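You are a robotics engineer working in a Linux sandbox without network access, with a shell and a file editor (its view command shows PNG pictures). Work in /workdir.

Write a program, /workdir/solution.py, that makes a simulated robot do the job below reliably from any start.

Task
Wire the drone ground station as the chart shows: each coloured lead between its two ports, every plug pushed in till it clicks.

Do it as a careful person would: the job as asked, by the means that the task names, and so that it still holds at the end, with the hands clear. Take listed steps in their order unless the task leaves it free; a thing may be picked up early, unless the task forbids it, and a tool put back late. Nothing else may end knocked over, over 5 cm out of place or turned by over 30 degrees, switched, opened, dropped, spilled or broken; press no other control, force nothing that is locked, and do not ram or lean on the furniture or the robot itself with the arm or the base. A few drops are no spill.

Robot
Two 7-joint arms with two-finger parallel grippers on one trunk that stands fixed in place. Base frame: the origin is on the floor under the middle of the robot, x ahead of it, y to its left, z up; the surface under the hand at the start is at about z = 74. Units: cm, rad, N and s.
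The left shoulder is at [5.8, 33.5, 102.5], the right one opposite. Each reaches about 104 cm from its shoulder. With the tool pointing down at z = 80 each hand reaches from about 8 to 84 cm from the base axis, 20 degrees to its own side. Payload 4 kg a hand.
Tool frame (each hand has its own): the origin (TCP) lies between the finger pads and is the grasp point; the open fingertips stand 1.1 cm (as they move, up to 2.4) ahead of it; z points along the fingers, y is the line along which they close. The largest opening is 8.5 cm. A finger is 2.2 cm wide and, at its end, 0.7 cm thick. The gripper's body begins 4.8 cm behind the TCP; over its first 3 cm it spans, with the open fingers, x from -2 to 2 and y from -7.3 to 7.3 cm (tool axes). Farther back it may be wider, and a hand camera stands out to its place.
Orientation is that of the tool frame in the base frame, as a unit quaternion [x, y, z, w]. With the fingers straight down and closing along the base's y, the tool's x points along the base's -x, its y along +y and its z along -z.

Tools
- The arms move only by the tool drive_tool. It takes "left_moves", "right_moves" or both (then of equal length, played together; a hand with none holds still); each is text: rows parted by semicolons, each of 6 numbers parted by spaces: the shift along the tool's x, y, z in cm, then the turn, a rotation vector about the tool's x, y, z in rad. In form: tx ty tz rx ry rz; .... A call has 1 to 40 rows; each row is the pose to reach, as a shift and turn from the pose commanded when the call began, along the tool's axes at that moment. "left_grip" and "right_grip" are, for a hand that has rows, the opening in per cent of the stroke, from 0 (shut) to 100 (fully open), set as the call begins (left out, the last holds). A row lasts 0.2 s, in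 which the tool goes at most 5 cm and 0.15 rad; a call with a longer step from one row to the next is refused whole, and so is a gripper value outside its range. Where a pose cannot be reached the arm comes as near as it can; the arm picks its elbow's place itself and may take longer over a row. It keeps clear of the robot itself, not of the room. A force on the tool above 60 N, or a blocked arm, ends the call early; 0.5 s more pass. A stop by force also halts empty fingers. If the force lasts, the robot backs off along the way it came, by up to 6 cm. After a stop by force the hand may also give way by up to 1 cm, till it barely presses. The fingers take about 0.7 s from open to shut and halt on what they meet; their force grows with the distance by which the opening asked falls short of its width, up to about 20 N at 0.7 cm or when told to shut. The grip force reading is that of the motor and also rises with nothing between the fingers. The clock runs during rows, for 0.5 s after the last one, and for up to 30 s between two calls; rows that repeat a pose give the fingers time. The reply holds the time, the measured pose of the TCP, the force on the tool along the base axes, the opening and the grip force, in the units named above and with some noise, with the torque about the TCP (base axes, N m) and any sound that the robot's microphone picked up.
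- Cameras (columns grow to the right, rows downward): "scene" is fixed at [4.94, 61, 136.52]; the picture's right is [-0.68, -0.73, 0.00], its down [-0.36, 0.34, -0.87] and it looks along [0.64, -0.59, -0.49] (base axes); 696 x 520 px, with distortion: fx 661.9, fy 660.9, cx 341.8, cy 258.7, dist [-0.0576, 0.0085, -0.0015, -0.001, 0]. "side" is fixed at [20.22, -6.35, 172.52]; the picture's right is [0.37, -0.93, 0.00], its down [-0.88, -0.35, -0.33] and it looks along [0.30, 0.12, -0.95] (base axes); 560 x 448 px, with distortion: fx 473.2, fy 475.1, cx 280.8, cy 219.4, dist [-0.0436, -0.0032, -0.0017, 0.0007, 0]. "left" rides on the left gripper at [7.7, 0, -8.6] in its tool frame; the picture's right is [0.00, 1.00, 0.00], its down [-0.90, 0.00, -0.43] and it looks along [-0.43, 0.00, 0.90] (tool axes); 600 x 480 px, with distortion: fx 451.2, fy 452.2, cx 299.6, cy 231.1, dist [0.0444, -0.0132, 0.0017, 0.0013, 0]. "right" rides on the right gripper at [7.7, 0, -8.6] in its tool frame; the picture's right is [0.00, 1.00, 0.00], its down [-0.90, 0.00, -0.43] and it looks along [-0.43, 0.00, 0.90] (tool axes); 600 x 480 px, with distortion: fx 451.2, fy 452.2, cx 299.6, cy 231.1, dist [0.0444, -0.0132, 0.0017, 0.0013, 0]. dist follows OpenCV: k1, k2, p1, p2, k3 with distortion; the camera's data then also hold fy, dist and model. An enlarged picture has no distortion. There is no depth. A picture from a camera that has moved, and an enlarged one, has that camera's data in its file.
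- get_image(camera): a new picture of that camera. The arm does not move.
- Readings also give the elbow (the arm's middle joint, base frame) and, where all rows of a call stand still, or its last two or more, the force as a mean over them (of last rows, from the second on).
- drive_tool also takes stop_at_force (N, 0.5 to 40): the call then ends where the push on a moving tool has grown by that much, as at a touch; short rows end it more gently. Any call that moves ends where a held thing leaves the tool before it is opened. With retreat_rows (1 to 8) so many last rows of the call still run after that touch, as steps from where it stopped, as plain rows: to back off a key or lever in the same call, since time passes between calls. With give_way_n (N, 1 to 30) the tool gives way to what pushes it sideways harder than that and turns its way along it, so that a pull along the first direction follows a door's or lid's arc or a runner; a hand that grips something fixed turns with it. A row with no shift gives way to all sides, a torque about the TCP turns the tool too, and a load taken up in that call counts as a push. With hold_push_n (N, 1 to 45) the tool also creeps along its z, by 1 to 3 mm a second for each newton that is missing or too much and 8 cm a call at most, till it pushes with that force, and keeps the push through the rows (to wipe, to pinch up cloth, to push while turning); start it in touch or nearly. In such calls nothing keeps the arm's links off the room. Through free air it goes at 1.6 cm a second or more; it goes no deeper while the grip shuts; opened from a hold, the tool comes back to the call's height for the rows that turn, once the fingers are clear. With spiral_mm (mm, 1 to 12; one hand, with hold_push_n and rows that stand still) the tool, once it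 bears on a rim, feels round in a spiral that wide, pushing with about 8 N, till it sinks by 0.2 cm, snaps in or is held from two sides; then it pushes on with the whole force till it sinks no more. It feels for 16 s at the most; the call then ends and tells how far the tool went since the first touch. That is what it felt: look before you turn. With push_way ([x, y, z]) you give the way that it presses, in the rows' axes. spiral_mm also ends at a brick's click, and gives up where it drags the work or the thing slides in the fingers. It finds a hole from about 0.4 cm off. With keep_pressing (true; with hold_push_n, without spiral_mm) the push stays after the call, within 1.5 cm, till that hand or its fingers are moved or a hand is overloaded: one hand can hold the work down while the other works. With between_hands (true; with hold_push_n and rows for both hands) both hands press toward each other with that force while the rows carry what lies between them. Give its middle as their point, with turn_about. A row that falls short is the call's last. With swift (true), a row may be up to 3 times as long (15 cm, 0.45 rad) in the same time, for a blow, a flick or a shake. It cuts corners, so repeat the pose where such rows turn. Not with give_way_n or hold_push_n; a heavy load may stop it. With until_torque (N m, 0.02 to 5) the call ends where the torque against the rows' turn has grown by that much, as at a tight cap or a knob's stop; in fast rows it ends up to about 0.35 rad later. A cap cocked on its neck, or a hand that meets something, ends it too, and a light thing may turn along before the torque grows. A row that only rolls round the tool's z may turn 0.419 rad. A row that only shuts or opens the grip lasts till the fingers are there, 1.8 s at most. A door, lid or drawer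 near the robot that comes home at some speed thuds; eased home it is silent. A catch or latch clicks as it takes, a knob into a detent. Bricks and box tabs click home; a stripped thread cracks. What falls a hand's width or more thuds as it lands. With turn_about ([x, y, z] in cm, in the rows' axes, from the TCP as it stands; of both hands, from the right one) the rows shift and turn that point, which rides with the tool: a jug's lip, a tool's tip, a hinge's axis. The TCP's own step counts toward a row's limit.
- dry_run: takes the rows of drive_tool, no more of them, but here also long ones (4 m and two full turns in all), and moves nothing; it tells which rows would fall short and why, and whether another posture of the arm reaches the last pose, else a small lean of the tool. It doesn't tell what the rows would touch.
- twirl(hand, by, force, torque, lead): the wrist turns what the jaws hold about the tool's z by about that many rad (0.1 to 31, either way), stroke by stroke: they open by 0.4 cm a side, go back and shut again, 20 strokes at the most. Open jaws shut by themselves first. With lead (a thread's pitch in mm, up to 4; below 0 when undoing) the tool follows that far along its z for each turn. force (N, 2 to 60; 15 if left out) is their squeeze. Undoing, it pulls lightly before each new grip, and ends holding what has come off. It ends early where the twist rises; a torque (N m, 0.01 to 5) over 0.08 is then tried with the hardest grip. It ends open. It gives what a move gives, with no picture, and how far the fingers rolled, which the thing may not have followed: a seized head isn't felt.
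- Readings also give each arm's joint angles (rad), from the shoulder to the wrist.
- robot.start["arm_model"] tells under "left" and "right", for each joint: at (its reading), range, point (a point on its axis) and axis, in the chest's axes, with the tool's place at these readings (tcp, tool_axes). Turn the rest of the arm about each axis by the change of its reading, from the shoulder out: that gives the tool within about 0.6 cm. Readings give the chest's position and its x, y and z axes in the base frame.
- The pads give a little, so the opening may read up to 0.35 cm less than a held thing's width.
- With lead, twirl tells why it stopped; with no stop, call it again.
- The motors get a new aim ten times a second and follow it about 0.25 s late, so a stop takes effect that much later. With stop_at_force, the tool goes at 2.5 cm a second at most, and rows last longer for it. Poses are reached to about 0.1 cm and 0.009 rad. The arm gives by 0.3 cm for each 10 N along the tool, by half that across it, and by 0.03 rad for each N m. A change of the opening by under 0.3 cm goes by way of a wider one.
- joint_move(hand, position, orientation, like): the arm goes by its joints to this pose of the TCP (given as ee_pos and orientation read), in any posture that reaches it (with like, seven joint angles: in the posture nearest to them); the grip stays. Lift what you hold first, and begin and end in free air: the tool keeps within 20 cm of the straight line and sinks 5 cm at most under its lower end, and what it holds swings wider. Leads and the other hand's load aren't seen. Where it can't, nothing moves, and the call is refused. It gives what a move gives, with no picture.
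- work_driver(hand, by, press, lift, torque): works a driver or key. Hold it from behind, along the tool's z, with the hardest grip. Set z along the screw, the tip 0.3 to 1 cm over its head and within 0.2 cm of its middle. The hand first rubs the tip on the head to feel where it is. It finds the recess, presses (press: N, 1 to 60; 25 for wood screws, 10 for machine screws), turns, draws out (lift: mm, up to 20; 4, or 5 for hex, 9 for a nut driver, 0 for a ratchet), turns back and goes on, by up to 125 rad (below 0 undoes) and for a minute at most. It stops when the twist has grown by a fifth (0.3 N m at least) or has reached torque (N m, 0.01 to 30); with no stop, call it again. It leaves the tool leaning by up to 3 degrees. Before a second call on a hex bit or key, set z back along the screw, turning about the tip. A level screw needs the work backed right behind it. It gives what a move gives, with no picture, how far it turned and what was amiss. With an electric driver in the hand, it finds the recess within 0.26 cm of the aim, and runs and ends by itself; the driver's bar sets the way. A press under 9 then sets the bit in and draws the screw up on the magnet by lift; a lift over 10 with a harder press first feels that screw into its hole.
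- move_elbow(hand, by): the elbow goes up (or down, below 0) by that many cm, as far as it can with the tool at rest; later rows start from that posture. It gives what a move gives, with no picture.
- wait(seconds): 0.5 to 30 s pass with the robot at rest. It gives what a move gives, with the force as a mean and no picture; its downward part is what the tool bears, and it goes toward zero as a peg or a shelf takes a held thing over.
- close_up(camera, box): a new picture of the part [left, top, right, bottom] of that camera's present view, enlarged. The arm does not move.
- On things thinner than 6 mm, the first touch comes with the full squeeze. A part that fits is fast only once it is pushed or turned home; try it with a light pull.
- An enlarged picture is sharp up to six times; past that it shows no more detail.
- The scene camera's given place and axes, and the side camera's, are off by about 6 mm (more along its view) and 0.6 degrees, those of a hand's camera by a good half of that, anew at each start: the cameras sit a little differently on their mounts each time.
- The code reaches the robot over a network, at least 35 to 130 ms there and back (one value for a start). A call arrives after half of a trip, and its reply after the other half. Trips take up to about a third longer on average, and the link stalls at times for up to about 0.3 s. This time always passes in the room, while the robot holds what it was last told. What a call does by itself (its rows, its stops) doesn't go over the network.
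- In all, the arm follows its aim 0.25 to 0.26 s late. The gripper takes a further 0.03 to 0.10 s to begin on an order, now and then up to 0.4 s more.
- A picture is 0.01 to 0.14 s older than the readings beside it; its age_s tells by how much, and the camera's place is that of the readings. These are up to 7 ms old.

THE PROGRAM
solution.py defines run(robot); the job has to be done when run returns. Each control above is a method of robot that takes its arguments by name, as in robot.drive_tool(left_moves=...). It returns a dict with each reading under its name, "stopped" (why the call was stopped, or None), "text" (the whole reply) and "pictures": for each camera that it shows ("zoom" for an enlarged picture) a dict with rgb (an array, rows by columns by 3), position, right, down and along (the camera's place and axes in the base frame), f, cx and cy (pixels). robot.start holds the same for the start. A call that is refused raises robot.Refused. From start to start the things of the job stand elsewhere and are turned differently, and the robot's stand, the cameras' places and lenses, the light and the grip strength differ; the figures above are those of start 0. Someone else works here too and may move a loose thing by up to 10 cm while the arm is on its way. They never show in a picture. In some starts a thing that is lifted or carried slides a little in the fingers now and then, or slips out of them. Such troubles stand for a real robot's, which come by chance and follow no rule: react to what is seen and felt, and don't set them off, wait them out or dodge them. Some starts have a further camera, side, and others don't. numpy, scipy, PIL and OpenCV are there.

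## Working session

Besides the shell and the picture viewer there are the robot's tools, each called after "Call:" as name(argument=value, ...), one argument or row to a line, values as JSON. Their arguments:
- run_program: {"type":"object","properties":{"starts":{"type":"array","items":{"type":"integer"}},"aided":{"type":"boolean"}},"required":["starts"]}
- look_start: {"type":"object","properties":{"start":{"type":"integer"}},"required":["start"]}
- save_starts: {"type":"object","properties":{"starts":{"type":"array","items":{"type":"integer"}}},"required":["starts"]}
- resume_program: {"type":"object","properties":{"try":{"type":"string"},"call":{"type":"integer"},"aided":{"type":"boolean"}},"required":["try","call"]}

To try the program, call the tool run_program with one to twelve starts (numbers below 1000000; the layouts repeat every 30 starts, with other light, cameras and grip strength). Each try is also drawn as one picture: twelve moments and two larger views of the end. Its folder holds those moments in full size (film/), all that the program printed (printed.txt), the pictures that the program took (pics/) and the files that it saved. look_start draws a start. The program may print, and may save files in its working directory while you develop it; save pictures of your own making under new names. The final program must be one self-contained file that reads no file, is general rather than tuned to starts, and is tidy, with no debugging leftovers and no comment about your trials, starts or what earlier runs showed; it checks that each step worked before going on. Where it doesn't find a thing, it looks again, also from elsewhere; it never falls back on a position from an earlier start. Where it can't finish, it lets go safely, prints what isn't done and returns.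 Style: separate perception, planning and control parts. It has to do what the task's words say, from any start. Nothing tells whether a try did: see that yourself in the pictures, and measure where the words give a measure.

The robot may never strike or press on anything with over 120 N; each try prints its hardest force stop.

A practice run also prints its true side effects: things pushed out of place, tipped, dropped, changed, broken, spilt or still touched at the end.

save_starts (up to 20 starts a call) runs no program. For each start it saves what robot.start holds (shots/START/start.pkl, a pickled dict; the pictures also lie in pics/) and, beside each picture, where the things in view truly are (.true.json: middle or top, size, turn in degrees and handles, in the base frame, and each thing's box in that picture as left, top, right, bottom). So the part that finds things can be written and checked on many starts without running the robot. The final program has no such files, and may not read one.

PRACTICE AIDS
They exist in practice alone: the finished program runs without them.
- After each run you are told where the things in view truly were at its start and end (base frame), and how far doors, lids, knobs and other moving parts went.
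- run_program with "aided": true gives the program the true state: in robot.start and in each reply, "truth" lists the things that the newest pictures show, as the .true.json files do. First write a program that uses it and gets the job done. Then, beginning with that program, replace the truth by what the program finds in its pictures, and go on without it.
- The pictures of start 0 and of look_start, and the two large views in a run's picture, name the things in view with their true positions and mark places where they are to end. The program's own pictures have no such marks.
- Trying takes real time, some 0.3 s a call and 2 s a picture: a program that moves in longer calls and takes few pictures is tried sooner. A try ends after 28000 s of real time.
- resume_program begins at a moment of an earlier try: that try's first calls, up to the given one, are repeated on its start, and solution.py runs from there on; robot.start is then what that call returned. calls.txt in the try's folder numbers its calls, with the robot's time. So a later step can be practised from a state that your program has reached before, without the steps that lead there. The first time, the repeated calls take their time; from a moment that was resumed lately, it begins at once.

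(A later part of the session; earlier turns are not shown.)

View /workdir/dev/side0.png

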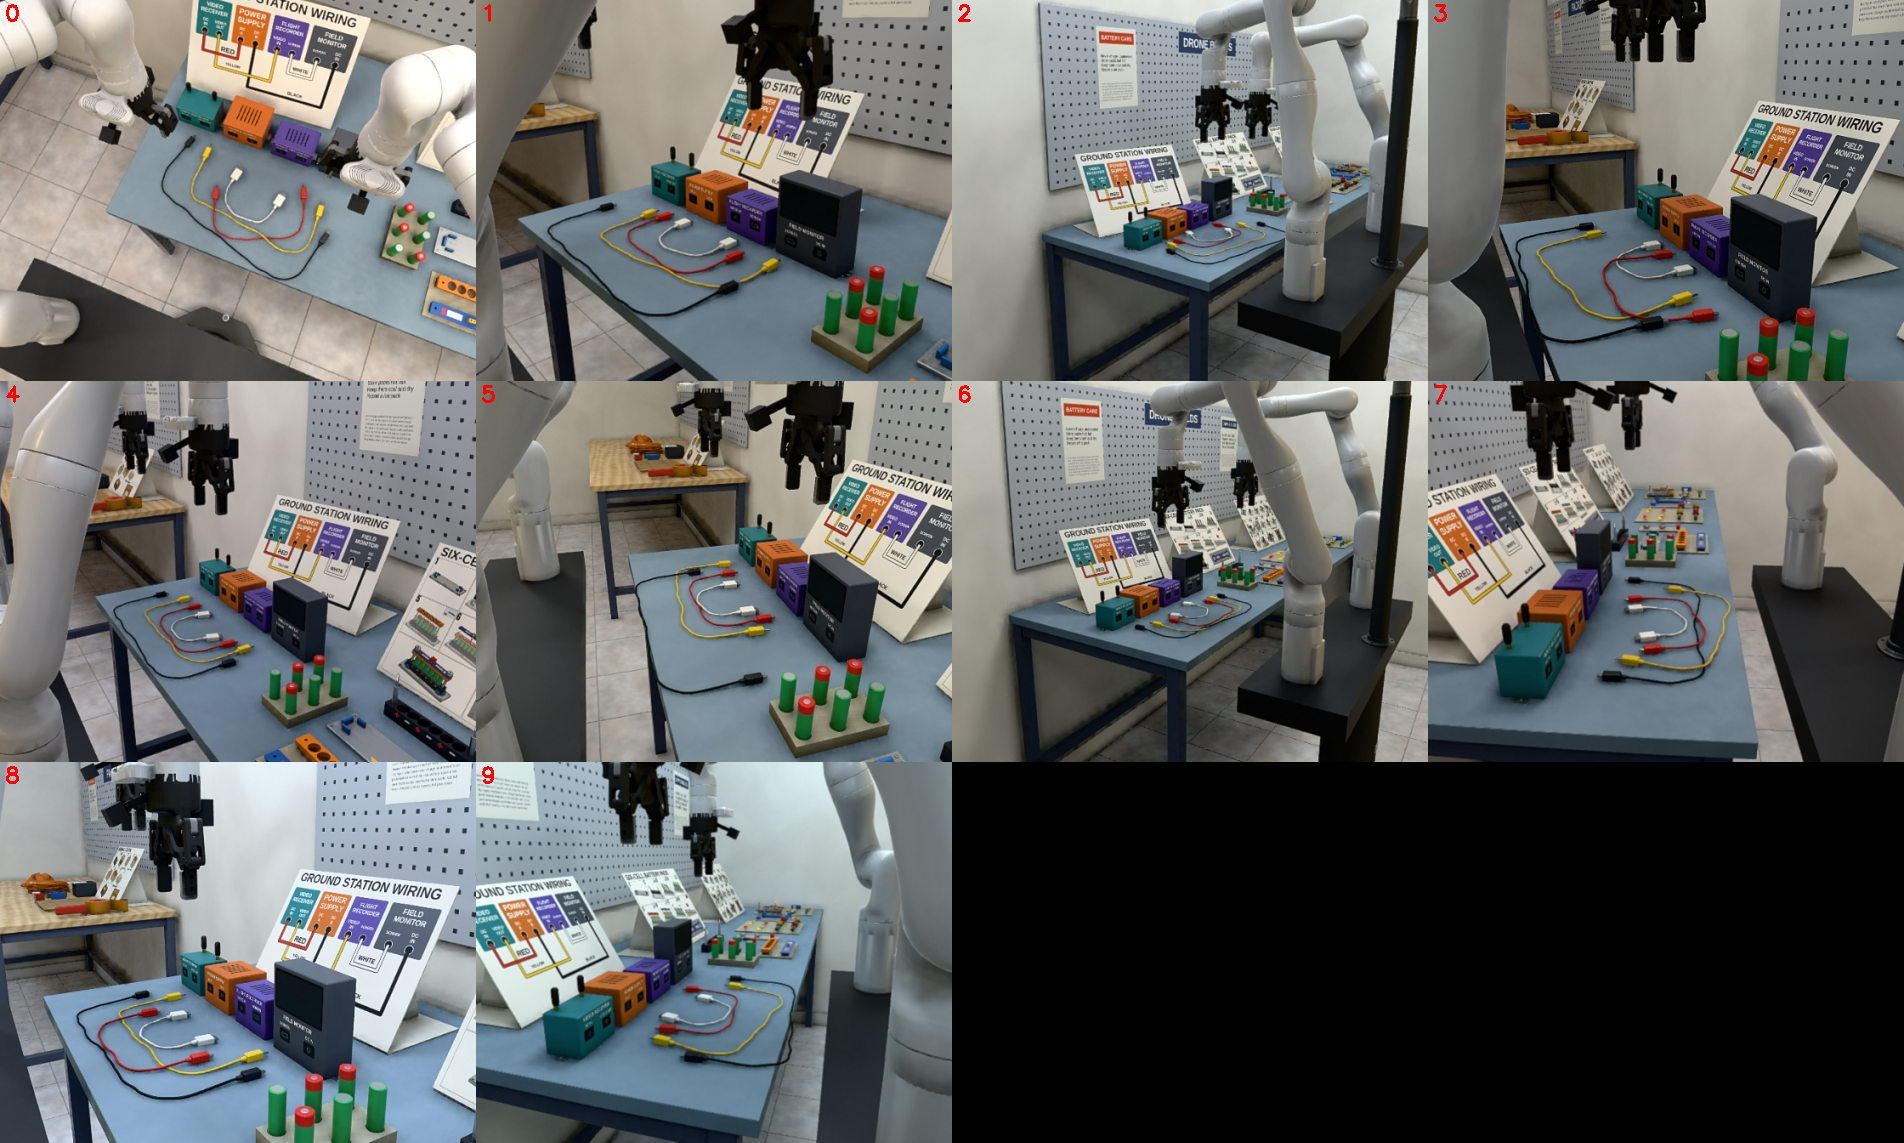

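View /workdir/dev/scene0.png

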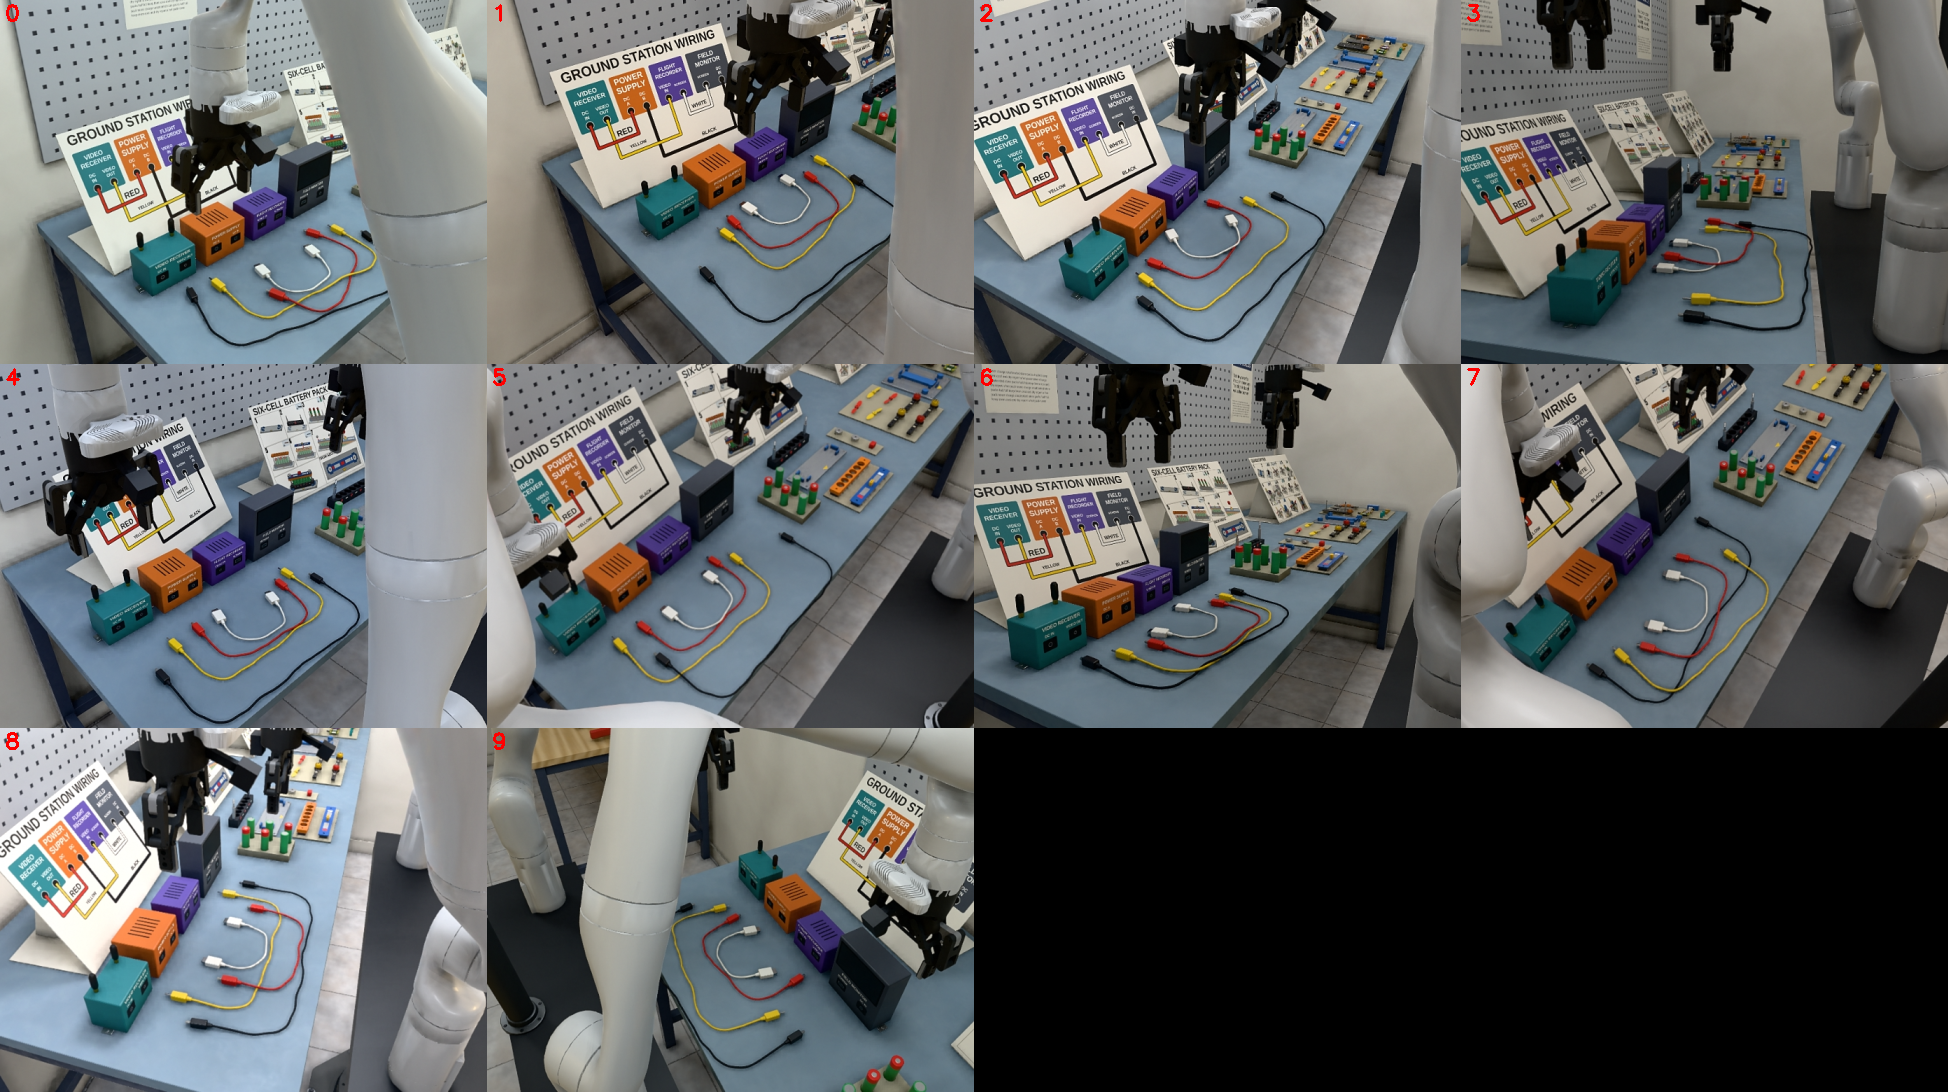

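View /workdir/dev/scene1.png

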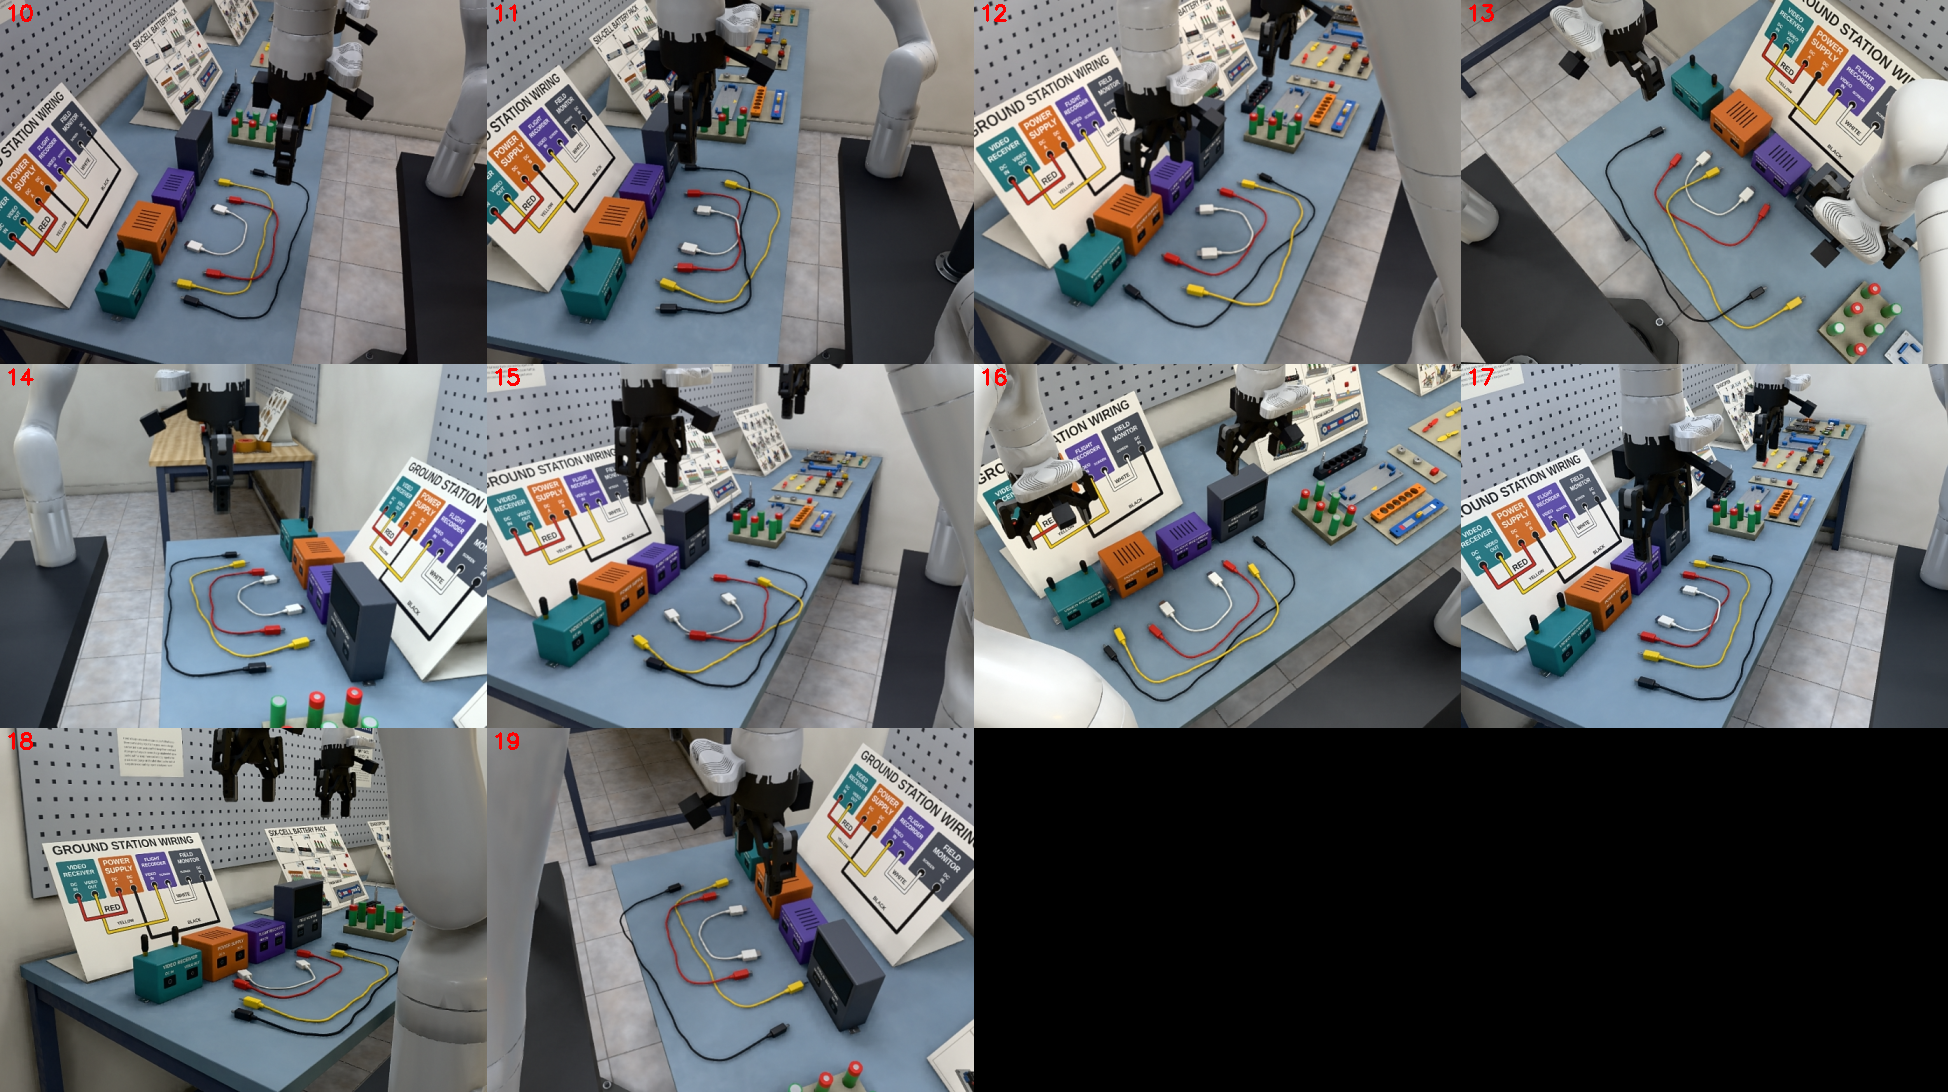

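View /workdir/dev/scene2.png

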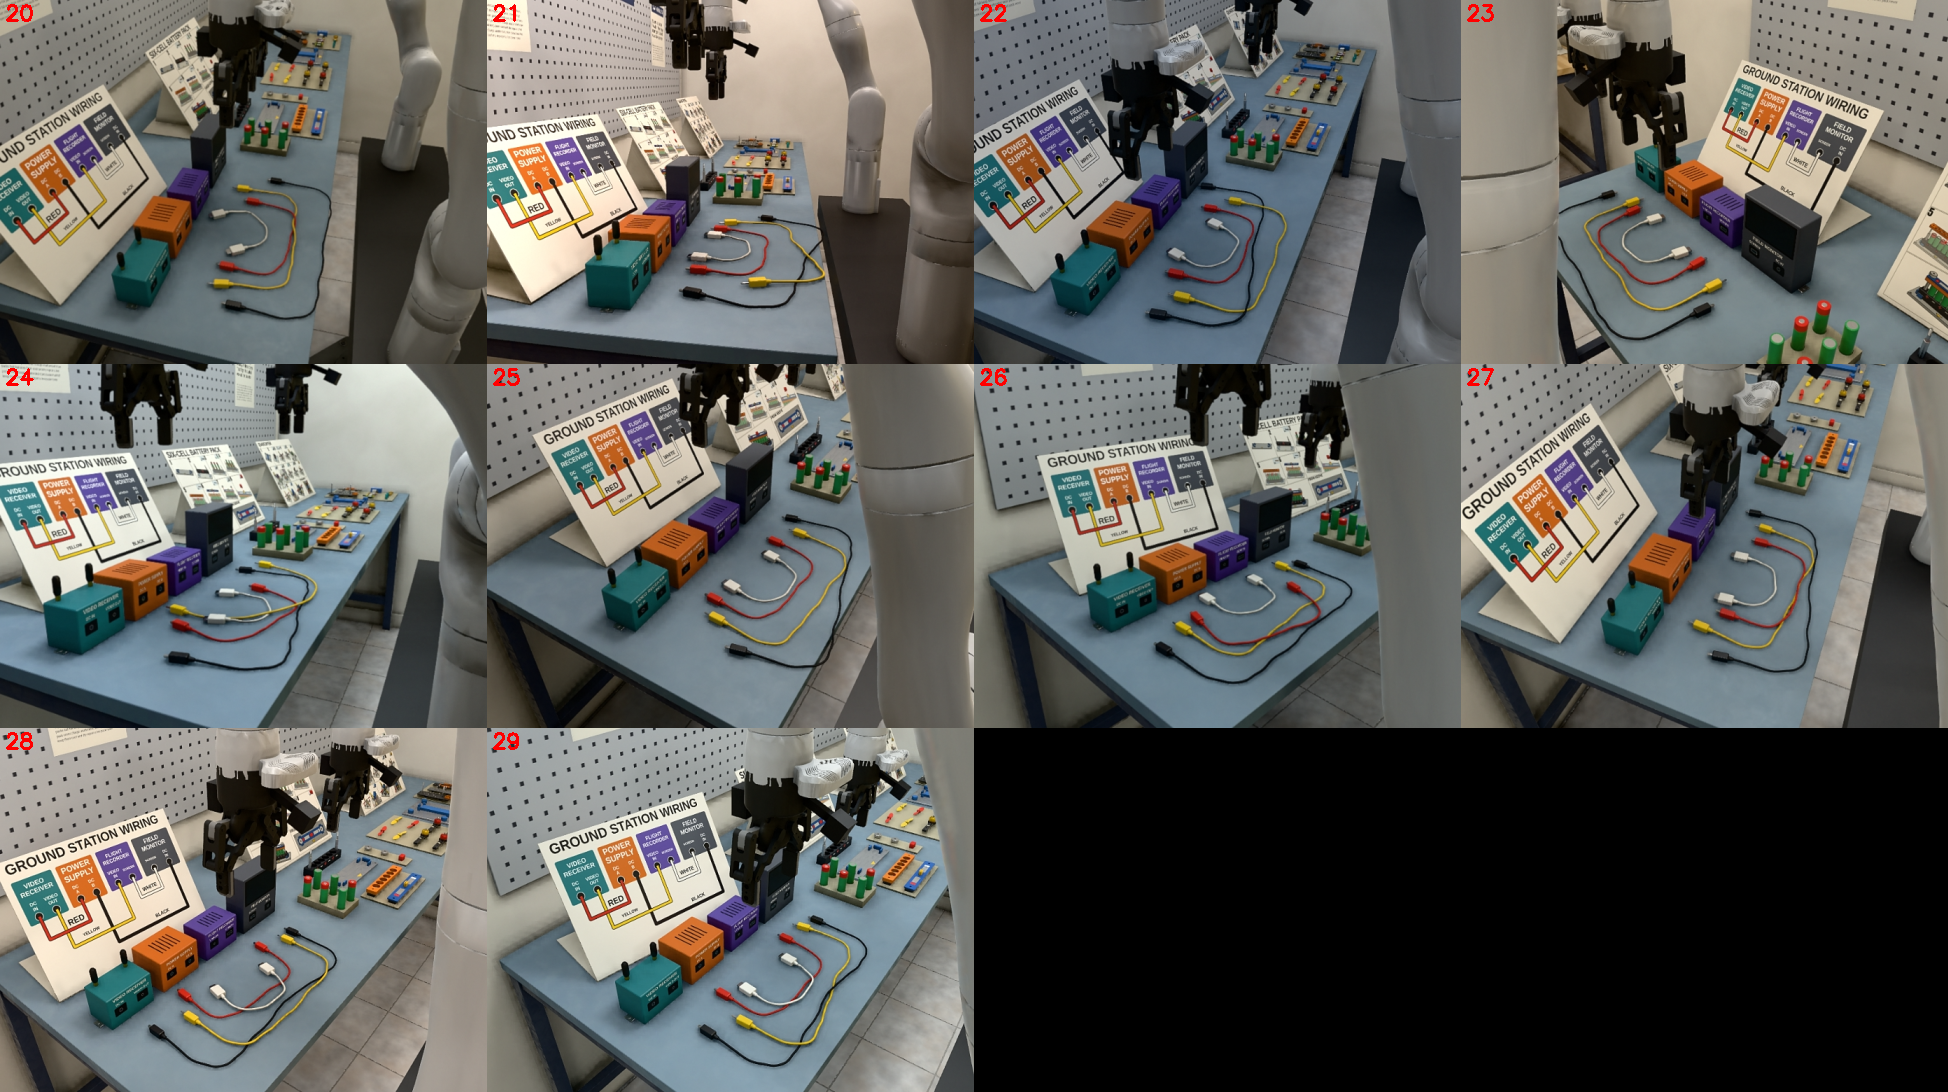

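```bash
cd /workdir; python3 -c "
import pickle,json,glob,numpy as np
for i in range(30):
    d=pickle.load(open(f'shots/{i}/start.pkl','rb'))
    print(i,d['left_ee_pos'],d['right_ee_pos'],d['left_orientation'],d['right_orientation'],d['chest position'],list(d['pictures']),[ (p['rgb'].shape[:2],p['f']) for k,p in d['pictures'].items() if k=='left'])
    T={}
    for f in glob.glob(f'shots/{i}/pics/*.true.json'):
        for t in json.load(open(f))['things']:
            if 'plug' in t['name']: T[(t['name'],tuple(t['centre']))]=t
    print('   ',' | '.join(f\"{k[0][:3]} {k[1][0]:.0f},{k[1][1]:.0f},{k[1][2]} {t['yaw']+90:.0f}\" for k,t in sorted(T.items())))
"
```

```text
0 [48.42, 24.63, 102.32] [51.67, -16.82, 103.85] [0.0, 1.0, 0.0, 0.0] [0.0, 1.0, 0.0, 0.0] [-0.01, 0.0, 102.46] ['scene', 'right', 'left', 'side'] [((480, 600), 451.2)]
    bla 47,-18,74.7 -16 | bla 59,23,74.7 -16 | red 48,11,74.7 16 | red 56,-10,74.7 19 | whi 52,-5,74.6 -11 | whi 55,8,74.6 -11 | yel 54,-15,74.7 1 | yel 58,17,74.7 -1
1 [43.1, 15.99, 110.96] [51.03, -27.3, 104.26] [0.0, 1.0, 0.0, 0.0] [0.0, 1.0, 0.0, 0.001] [0.0, -0.01, 102.48] ['scene', 'right', 'left', 'side'] [((480, 600), 451.2)]
    bla 48,-21,74.7 -3 | bla 51,22,74.7 -3 | red 56,-14,74.7 -3 | red 57,9,74.7 -3 | whi 58,4,74.6 4 | whi 59,-9,74.6 4 | yel 56,13,74.7 5 | yel 59,-20,74.7 5
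2 [40.98, 20.86, 109.12] [44.24, -12.56, 106.83] [0.0, 1.0, 0.0, 0.0] [0.0, 1.0, 0.0, 0.0] [0.01, 0.02, 102.49] ['scene', 'right', 'left', 'side'] [((480, 600), 451.2)]
    bla 42,-13,74.7 -11 | bla 50,30,74.7 -11 | red 54,-2,74.7 4 | red 54,20,74.7 3 | whi 48,1,74.7 -40 | whi 56,12,74.6 -34 | yel 48,-8,74.7 -11 | yel 54,25,74.7 -11
3 [47.98, 40.36, 110.5] [37.43, -3.64, 110.33] [0.0, 1.0, 0.0, 0.0] [0.0, 1.0, 0.0, 0.0] [0.0, -0.0, 102.48] ['scene', 'right', 'left', 'side'] [((480, 600), 451.2)]
    bla 33,-8,74.7 -4 | bla 36,34,74.7 -4 | red 40,-10,74.7 -11 | red 44,13,74.7 -11 | whi 44,18,74.6 1 | whi 44,5,74.6 1 | yel 36,29,74.7 7 | yel 40,-4,74.7 7
4 [47.18, 41.29, 110.66] [45.41, -7.21, 110.27] [0.0, 1.0, 0.0, 0.0] [0.0, 1.0, 0.0, 0.0] [-0.02, -0.01, 102.48] ['scene', 'right', 'left', 'side'] [((480, 600), 451.2)]
    bla 49,-8,74.7 -2 | bla 50,36,74.7 -2 | red 53,0,74.7 -5 | red 55,23,74.7 -5 | whi 52,5,74.6 -16 | whi 55,18,74.6 -16 | yel 55,29,74.7 0 | yel 55,-4,74.7 0
5 [51.2, 36.21, 102.39] [51.9, -16.16, 103.88] [-0.001, 1.0, 0.0, 0.0] [0.0, 1.0, 0.0, 0.001] [-0.01, -0.02, 102.48] ['scene', 'right', 'left', 'side'] [((480, 600), 451.2)]
    bla 43,-21,74.7 -1 | bla 44,22,74.7 -1 | red 52,19,74.7 0 | red 52,-4,74.7 1 | whi 50,0,74.6 -1 | whi 50,13,74.6 -1 | yel 49,-8,74.7 -7 | yel 53,25,74.7 -7
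6 [45.81, 29.25, 108.0] [43.81, -13.96, 109.09] [0.0, 1.0, 0.0, 0.0] [0.0, 1.0, 0.0, 0.0] [0.01, 0.01, 102.49] ['scene', 'right', 'left', 'side'] [((480, 600), 451.2)]
    bla 53,-14,74.7 -9 | bla 58,28,74.7 -4 | red 53,17,74.7 3 | red 54,-6,74.7 6 | whi 55,13,74.6 14 | whi 59,0,74.6 14 | yel 54,-10,74.7 -3 | yel 56,23,74.7 0
7 [54.12, 4.91, 106.08] [46.78, -27.66, 107.92] [-0.001, 1.0, -0.001, 0.0] [0.0, 1.0, 0.0, 0.0] [-0.02, -0.01, 102.47] ['scene', 'right', 'left', 'side'] [((480, 600), 451.2)]
    bla 45,13,74.7 -1 | bla 48,-30,74.7 -3 | red 40,4,74.7 15 | red 46,-19,74.7 16 | whi 41,-1,74.6 18 | whi 45,-14,74.6 18 | yel 37,-25,74.7 -11 | yel 43,8,74.7 -10
8 [42.7, 33.64, 110.71] [37.6, -1.29, 102.0] [-0.001, 1.0, 0.0, 0.001] [0.0, 1.0, 0.0, 0.0] [-0.01, 0.0, 102.47] ['scene', 'right', 'left', 'side'] [((480, 600), 451.2)]
    bla 43,34,74.7 6 | bla 45,-9,74.7 -2 | red 41,22,74.7 0 | red 41,-0,74.7 -2 | whi 45,6,74.6 -2 | whi 45,18,74.6 -2 | yel 48,29,74.7 1 | yel 49,-4,74.7 1
9 [44.19, 12.7, 109.06] [50.93, -36.57, 101.65] [0.0, 1.0, 0.0, 0.0] [0.0, 1.0, 0.0, 0.001] [0.01, -0.02, 102.48] ['scene', 'right', 'left', 'side'] [((480, 600), 451.2)]
    
10 [44.16, 12.83, 110.09] [42.88, -16.6, 108.28] [0.0, 1.0, 0.0, 0.0] [0.0, 1.0, 0.0, 0.0] [0.01, 0.02, 102.48] ['scene', 'right', 'left', 'side'] [((480, 600), 451.2)]
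    bla 55,-26,74.7 -6 | bla 60,17,74.7 -6 | red 57,10,74.7 3 | red 59,-13,74.7 2 | whi 61,-9,74.6 -10 | whi 64,4,74.6 -10 | yel 63,14,74.7 1 | yel 63,-19,74.7 -1
11 [42.87, 16.68, 109.89] [47.05, -27.2, 103.54] [0.0, 1.0, 0.0, 0.0] [0.0, 1.0, 0.0, 0.0] [0.01, 0.02, 102.48] ['scene', 'right', 'left', 'side'] [((480, 600), 451.2)]
    bla 49,20,74.7 10 | bla 55,-23,74.7 9 | red 48,10,74.7 8 | red 52,-13,74.7 10 | whi 48,-8,74.7 0 | whi 49,4,74.6 -7 | yel 44,-18,74.7 -14 | yel 50,14,74.7 -14
12 [48.46, 24.56, 100.9] [44.47, -11.72, 104.52] [0.0, 1.0, 0.0, 0.0] [0.0, 1.0, 0.0, 0.0] [-0.01, 0.0, 102.5] ['scene', 'right', 'left', 'side'] [((480, 600), 451.2)]
    bla 46,-14,74.7 -14 | bla 54,28,74.7 -12 | red 51,-5,74.7 -2 | red 52,18,74.7 -2 | whi 46,13,74.6 29 | whi 53,2,74.6 30 | yel 45,23,74.7 9 | yel 48,-10,74.7 6
13 [42.74, 17.0, 108.24] [49.21, -23.12, 104.76] [0.0, 1.0, 0.0, 0.0] [0.0, 1.0, 0.0, 0.001] [-0.02, -0.0, 102.48] ['scene', 'right', 'left', 'side'] [((480, 600), 451.2)]
    bla 40,-19,74.7 -13 | bla 49,23,74.7 -13 | red 47,14,74.7 12 | red 53,-8,74.7 15 | whi 52,10,74.6 4 | whi 53,-3,74.6 4 | yel 44,-26,74.7 -14 | yel 52,6,74.7 -14
14 [48.59, 24.34, 105.24] [43.93, -13.53, 104.77] [-0.001, 1.0, 0.0, 0.0] [0.0, 1.0, 0.0, 0.0] [-0.01, 0.01, 102.49] ['scene', 'right', 'left', 'side'] [((480, 600), 451.2)]
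    bla 50,-15,74.7 -1 | bla 50,28,74.7 -1 | red 54,-5,74.7 -2 | red 55,18,74.7 -3 | whi 57,14,74.6 11 | whi 60,2,74.6 11 | yel 52,23,74.7 12 | yel 59,-10,74.7 12
15 [50.55, 19.82, 104.36] [41.74, -19.31, 111.49] [-0.001, 1.0, 0.0, 0.0] [0.0, 1.0, 0.001, 0.001] [-0.01, 0.0, 102.49] ['scene', 'right', 'left', 'side'] [((480, 600), 451.2)]
    bla 50,-20,74.7 -5 | bla 51,22,74.7 -2 | red 49,12,74.7 14 | red 54,-10,74.7 14 | whi 49,-2,74.6 -36 | whi 56,8,74.6 -36 | yel 45,-12,74.7 -22 | yel 57,18,74.7 -22
16 [51.82, 27.98, 104.45] [45.45, -7.0, 105.95] [0.0, 1.0, 0.0, 0.0] [0.0, 1.0, 0.0, 0.0] [0.01, -0.0, 102.46] ['scene', 'right', 'left', 'side'] [((480, 600), 451.2)]
    bla 44,29,74.7 6 | bla 49,-14,74.7 4 | red 43,19,74.7 10 | red 47,-4,74.7 11 | whi 46,14,74.6 1 | whi 46,1,74.6 2 | yel 43,-8,74.7 -8 | yel 46,25,74.7 -5
17 [48.81, 23.88, 105.65] [48.65, -24.25, 103.11] [0.0, 1.0, -0.001, 0.001] [0.0, 1.0, 0.0, 0.0] [0.0, -0.01, 102.47] ['scene', 'right', 'left', 'side'] [((480, 600), 451.2)]
    bla 54,24,74.7 6 | bla 58,-19,74.7 6 | red 60,13,74.7 5 | red 62,-10,74.7 8 | whi 59,8,74.6 -5 | whi 59,-4,74.6 3 | yel 57,18,74.7 9 | yel 62,-15,74.7 9
18 [42.48, 17.59, 109.35] [49.6, -22.21, 105.88] [0.0, 1.0, 0.0, 0.0] [0.0, 1.0, 0.0, 0.0] [0.01, -0.01, 102.48] ['scene', 'right', 'left', 'side'] [((480, 600), 451.2)]
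    
19 [44.31, 31.44, 111.5] [44.67, -10.92, 110.53] [0.0, 1.0, 0.0, 0.001] [0.0, 1.0, 0.0, 0.0] [0.01, -0.0, 102.47] ['scene', 'right', 'left', 'side'] [((480, 600), 451.2)]
    bla 41,26,74.7 10 | bla 49,-16,74.7 10 | red 47,-2,74.7 -2 | red 48,21,74.7 -2 | whi 50,2,74.6 -9 | whi 52,15,74.6 -9 | yel 52,24,74.7 6 | yel 56,-9,74.7 6
20 [41.15, 20.54, 111.03] [44.6, -11.24, 103.54] [0.0, 1.0, 0.0, 0.0] [0.0, 1.0, 0.0, 0.0] [0.02, 0.01, 102.49] ['scene', 'right', 'left', 'side'] [((480, 600), 451.2)]
    bla 38,-14,74.7 0 | bla 39,30,74.7 0 | red 42,-3,74.7 -2 | red 43,20,74.7 -2 | whi 42,14,74.6 35 | whi 49,4,74.6 35 | yel 43,25,74.7 12 | yel 46,-8,74.7 4
21 [41.46, 19.88, 111.28] [43.04, -16.2, 105.38] [0.0, 1.0, 0.0, 0.0] [0.0, 1.0, 0.0, 0.0] [0.0, -0.01, 102.47] ['scene', 'right', 'left', 'side'] [((480, 600), 451.2)]
    
22 [47.31, 26.78, 105.38] [43.87, -13.76, 109.81] [0.0, 1.0, 0.0, 0.0] [-0.001, 1.0, 0.0, 0.0] [-0.01, -0.01, 102.49] ['scene', 'right', 'left', 'side'] [((480, 600), 451.2)]
    bla 48,29,74.7 11 | bla 56,-13,74.7 11 | red 49,18,74.7 6 | red 52,-4,74.7 6 | whi 48,1,74.6 -15 | whi 52,13,74.6 -15 | yel 46,24,74.7 4 | yel 48,-9,74.7 3
23 [47.58, 33.72, 102.04] [37.29, -4.84, 106.22] [0.0, 1.0, 0.0, 0.0] [0.0, 1.0, 0.0, 0.001] [0.0, 0.0, 102.47] ['scene', 'right', 'left', 'side'] [((480, 600), 451.2)]
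    bla 44,-9,74.7 -7 | bla 49,34,74.7 -7 | red 50,24,74.7 1 | red 50,2,74.7 1 | whi 50,6,74.6 -10 | whi 52,19,74.6 -10 | yel 49,-5,74.7 -5 | yel 52,28,74.7 -5
24 [49.48, 22.54, 105.9] [42.23, -18.23, 106.93] [0.0, 1.0, 0.0, 0.001] [0.0, 1.0, 0.001, 0.001] [0.0, -0.02, 102.51] ['scene', 'right', 'left', 'side'] [((480, 600), 451.2)]
    bla 45,24,74.7 11 | bla 53,-18,74.7 11 | red 45,-8,74.7 -13 | red 50,14,74.7 -13 | whi 46,9,74.6 18 | whi 50,-3,74.6 18 | yel 50,-24,74.7 -7 | yel 54,9,74.7 -7
25 [44.95, 9.65, 110.18] [47.28, -26.79, 108.32] [0.0, 1.0, 0.0, 0.0] [0.0, 1.0, 0.0, 0.0] [0.01, 0.0, 102.46] ['scene', 'right', 'left', 'side'] [((480, 600), 451.2)]
    bla 36,18,74.7 13 | bla 45,-24,74.7 13 | red 44,-14,74.7 -4 | red 46,9,74.7 -4 | whi 43,-8,74.6 -10 | whi 45,4,74.6 -10 | yel 41,-20,74.7 -3 | yel 43,14,74.7 -3
26 [42.94, 16.49, 111.5] [50.58, -19.91, 100.81] [0.0, 1.0, 0.0, 0.0] [-0.001, 1.0, 0.0, 0.001] [0.0, -0.0, 102.46] ['scene', 'right', 'left', 'side'] [((480, 600), 451.2)]
    bla 53,20,74.7 3 | bla 55,-22,74.7 3 | red 50,-12,74.7 -15 | red 56,10,74.7 -15 | whi 58,-9,74.6 -7 | whi 60,4,74.6 -7 | yel 56,14,74.7 1 | yel 58,-19,74.7 3
27 [45.2, 8.51, 106.58] [46.75, -27.69, 103.11] [0.0, 1.0, 0.0, 0.0] [0.0, 1.0, 0.0, 0.0] [-0.01, -0.01, 102.49] ['scene', 'right', 'left', 'side'] [((480, 600), 451.2)]
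    bla 40,13,74.7 9 | bla 48,-29,74.7 6 | red 42,3,74.7 1 | red 43,-20,74.7 1 | whi 44,-0,74.6 6 | whi 46,-13,74.6 6 | yel 44,-25,74.7 -4 | yel 46,8,74.7 -3
28 [39.96, 22.76, 110.79] [44.04, -13.21, 106.56] [0.0, 1.0, 0.0, 0.0] [0.0, 1.0, 0.001, 0.001] [0.0, -0.01, 102.48] ['scene', 'right', 'left', 'side'] [((480, 600), 451.2)]
    bla 55,-14,74.7 -1 | bla 57,29,74.7 -1 | red 57,-4,74.7 -6 | red 60,18,74.7 -7 | whi 51,1,74.7 -14 | whi 55,14,74.6 -16 | yel 54,-11,74.7 -1 | yel 54,22,74.7 -1
29 [42.99, 16.35, 109.34] [48.79, -23.99, 100.89] [0.0, 1.0, -0.001, 0.001] [0.001, 1.0, 0.0, 0.001] [0.0, -0.0, 102.48] ['scene', 'right', 'left', 'side'] [((480, 600), 451.2)]
    bla 53,18,74.7 -1 | bla 54,-25,74.7 0 | red 57,-14,74.7 -1 | red 57,9,74.7 -1 | whi 52,-8,74.6 -6 | whi 54,5,74.6 -6 | yel 50,12,74.7 3 | yel 56,-20,74.7 10
```

```bash
cd /workdir; cat > dev/base.py <<'E'
import numpy as np, time, pickle, cv2
from scipy.spatial.transform import Rotation as Rot

def tool_R(yaw=0.0, tilt=0.0):
    """fingers down, closing across heading `yaw`, leaning back by tilt (z points forward-down)"""
    R0=np.array([[-1,0,0],[0,1,0],[0,0,-1.]])
    return Rot.from_euler('z',yaw).as_matrix()@Rot.from_euler('y',-tilt).as_matrix()@R0

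class Arm:
    def __init__(s,robot,side):
        s.robot=robot; s.side=side; s.read(robot.start); s.cp,s.cR=s.p.copy(),s.R.copy()
    def read(s,r):
        s.r=r
        s.p=np.array(r[s.side+'_ee_pos'],float); s.R=Rot.from_quat(r[s.side+'_orientation']).as_matrix()
    def rows(s,p,R,step=4.0,rs=0.12):
        d=s.cR.T@(np.array(p,float)-s.cp); w=Rot.from_matrix(s.cR.T@R).as_rotvec()
        n=int(max(1,np.ceil(np.linalg.norm(d)/step),np.ceil(np.linalg.norm(w)/rs)))
        return [np.r_[d,w]*(i+1)/n for i in range(n)]
    def move(s,p,R=None,grip=None,step=4.0,hold=0,**kw):
        R=s.cR if R is None else R
        rows=s.rows(p,R,step); rows+= [rows[-1]]*hold
        a={s.side+'_moves':'; '.join(' '.join(f'{v:.4f}' for v in r) for r in rows)}
        if grip is not None: a[s.side+'_grip']=grip
        r=s.robot.drive_tool(**a,**kw); s.read(r)
        if r['stopped'] or 'hold_push_n' in kw: s.cp,s.cR=s.p.copy(),s.R.copy()
        else: s.cp,s.cR=np.array(p,float),R
        return r
LOG=[]
def snap(robot,cam,tag,box=None):
    r=robot.get_image(camera=cam) if box is None else robot.close_up(camera=cam,box=box)
    LOG.append((tag,r)); pickle.dump(LOG,open('log.pkl','wb'))
    return r
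E
cat > dev/e1.py <<'E'
def run(robot):
    import os; print(os.getcwd(), os.listdir('.'))
    L=Arm(robot,'left'); R=Arm(robot,'right')
    t=time.time()
    r=R.move([40,-38,108]); print(r['text'], list(r['pictures']), time.time()-t)
    r=L.move([42,5,108],tool_R(0,-0.25)); print(r['text'], list(r['pictures']))
    r=snap(robot,'left','top'); print(r['text'], list(r['pictures']), time.time()-t)
    for y in (20,8,-4,-15):
        r=L.move([58,y,84],tool_R(0,0.5)); print(r['text'])
        snap(robot,'left',f'face{y}')
        r=snap(robot,'left',f'zoom{y}',[150,60,450,300]); print(r['text'], {k:(v if k!='rgb' else v.shape) for k,v in r['pictures']['zoom'].items()})
    r=L.move([55,8,84],tool_R(0,0))
    snap(robot,'left','plug')
    snap(robot,'scene','scene')
E
cat dev/base.py dev/e1.py > solution.py
```

```text
(no output)
```

Call:
run_program(
  starts=[0],
  aided=true,
)

```text
start 0: the program ran to its end; ended at 14 s after 18 calls; force stops 0; side effects: none; picture: runs/003_start0/film.png
truly, at the start (base frame, cm): black lead middle [41.0, 5.6, 74.3]; black plug middle [59.0, 23.0, 74.7], turned -106.0 degrees; black plug middle [47.3, -18.4, 74.7], turned -106.0 degrees; yellow lead middle [45.3, 1.3, 74.3]; yellow plug middle [58.0, 17.4, 74.7], turned -91.0 degrees; yellow plug middle [53.8, -15.2, 74.7], turned -89.0 degrees; red lead middle [43.8, -2.4, 74.3]; red plug middle [48.2, 10.9, 74.7], turned -74.0 degrees; red plug middle [56.5, -10.0, 74.7], turned -71.0 degrees; white lead middle [47.2, 2.9, 74.3]; white plug middle [54.9, 8.0, 74.6], turned -101.0 degrees; white plug middle [52.4, -4.8, 74.6], turned -101.0 degrees; battery cell middle [49.8, -34.4, 78.0], turned -90.0 degrees; battery cell middle [55.0,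 -34.4, 78.0], turned -90.0 degrees; battery cell middle [60.2, -34.4, 78.0], turned -90.0 degrees; battery cell middle [49.8, -39.6, 78.0], turned -90.0 degrees
truly, at the end (base frame, cm): black lead middle [41.0, 5.6, 74.3]; black plug middle [59.0, 23.0, 74.7], turned -106.0 degrees; black plug middle [47.3, -18.4, 74.7], turned -106.0 degrees; yellow lead middle [45.3, 1.3, 74.3]; yellow plug middle [58.0, 17.4, 74.7], turned -91.0 degrees; yellow plug middle [53.8, -15.2, 74.7], turned -89.0 degrees; red lead middle [43.8, -2.4, 74.3]; red plug middle [48.2, 10.9, 74.7], turned -74.0 degrees; red plug middle [56.5, -10.0, 74.7], turned -71.0 degrees; white lead middle [47.2, 2.9, 74.3]; white plug middle [54.9, 8.0, 74.6], turned -101.0 degrees; white plug middle [52.4, -4.8, 74.6], turned -101.0 degrees; wiring chart middle [84.9, 10.7, 87.3], turned -86.0 degrees; battery cell middle [49.8, -39.6, 78.0], turned -90.0 degrees; battery cell middle [49.8, -34.4, 78.0], turned -90.0 degrees; battery cell middle [55.0, -39.6, 78.0], turned -90.0 degrees
1.0, 0.0], [0.0, 0.0, 1.0]]
2.01 times; it has an f, cx and cy of its own {'position': array([47.31,  8.04, 87.79]), 'right': array([-5.0e-04,  1.0e+00,  2.5e-03]), 'down': array([ 0.5845, -0.0017,  0.8113]), 'along': array([ 0.8114,  0.0018, -0.5845]), 'f': 905.3, 'cx': 299.6, 'cy': 341.0, 'age_s': 0.023, 'rgb': (479, 600, 3)}
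clock: 10.5
left_ee_pos: [58.09, -3.85, 83.95]
left_orientation: [0.0, 0.969, 0.002, 0.248]
left_force: [0.1, -1.1, 0.1]
left_wrist_torque: [0.01, -0.01, 0.03]
left_width: 8.51
left_finger_force: 0.1
left_joint angles: [0.654, 0.791, -0.211, 1.538, 0.904, 0.651, 1.672]
left_elbow: [29.88, 15.39, 132.11]
right_ee_pos: [40.12, -38.06, 107.92]
right_orientation: [0.0, 1.0, 0.0, 0.0]
right_force: [0.6, 0.5, 0.0]
right_wrist_torque: [-0.01, 0.03, 0.02]
right_width: 8.53
right_finger_force: 0.0
right_joint angles: [-1.098, 0.225, -1.157, 1.639, 0.209, 1.414, 3.058]
right_elbow: [9.39, -41.21, 143.59]
left joints allow a turn about the tool's z of: [1.571, -6.283]
chest position: [-0.01, 0.0, 102.46]
chest axes: [[1.0, -0.0001, 0.0], [0.0001, 1.0, 0.0], [0.0, 0.0, 1.0]]
2.01 times; it has an f, cx and cy of its own {'position': array([47.27, -3.84, 87.87]), 'right': array([-6.0e-04,  1.0e+00,  3.2e-03]), 'down': array([ 0.5845, -0.0022,  0.8114]), 'along': array([ 0.8114,  0.0023, -0.5845]), 'f': 905.3, 'cx': 299.6, 'cy': 341.0, 'age_s': 0.031, 'rgb': (479, 600, 3)}
clock: 12.1
left_ee_pos: [58.03, -14.67, 83.94]
left_orientation: [0.0, 0.969, 0.001, 0.247]
left_force: [-0.4, 0.2, 0.5]
left_wrist_torque: [0.0, -0.01, 0.03]
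left_width: 8.51
left_finger_force: 0.1
left_joint angles: [0.782, 0.951, -0.264, 1.187, 0.833, 0.867, 1.73]
left_elbow: [30.66, 9.17, 126.94]
right_ee_pos: [40.13, -38.04, 107.92]
right_orientation: [0.0, 1.0, 0.0, 0.0]
right_force: [0.2, 0.1, 0.9]
right_wrist_torque: [-0.02, -0.01, -0.01]
right_width: 8.53
right_finger_force: 0.1
right_joint angles: [-1.096, 0.225, -1.157, 1.639, 0.209, 1.414, 3.058]
right_elbow: [9.39, -41.21, 143.59]
left joints allow a turn about the tool's z of: [1.396, -5.934]
chest position: [-0.01, 0.0, 102.46]
chest axes: [[1.0, -0.0001, 0.0], [0.0001, 1.0, 0.0], [0.0, 0.0, 1.0]]
2.01 times; it has an f, cx and cy of its own {'position': array([ 47.19, -14.61,  87.84]), 'right': array([ 8.e-04,  1.e+00, -3.e-04]), 'down': array([ 5.858e-01, -2.000e-04,  8.104e-01]), 'along': array([ 8.104e-01, -8.000e-04, -5.858e-01]), 'f': 905.3, 'cx': 299.6, 'cy': 341.0, 'age_s': 0.029, 'rgb': (479, 600, 3)}
```

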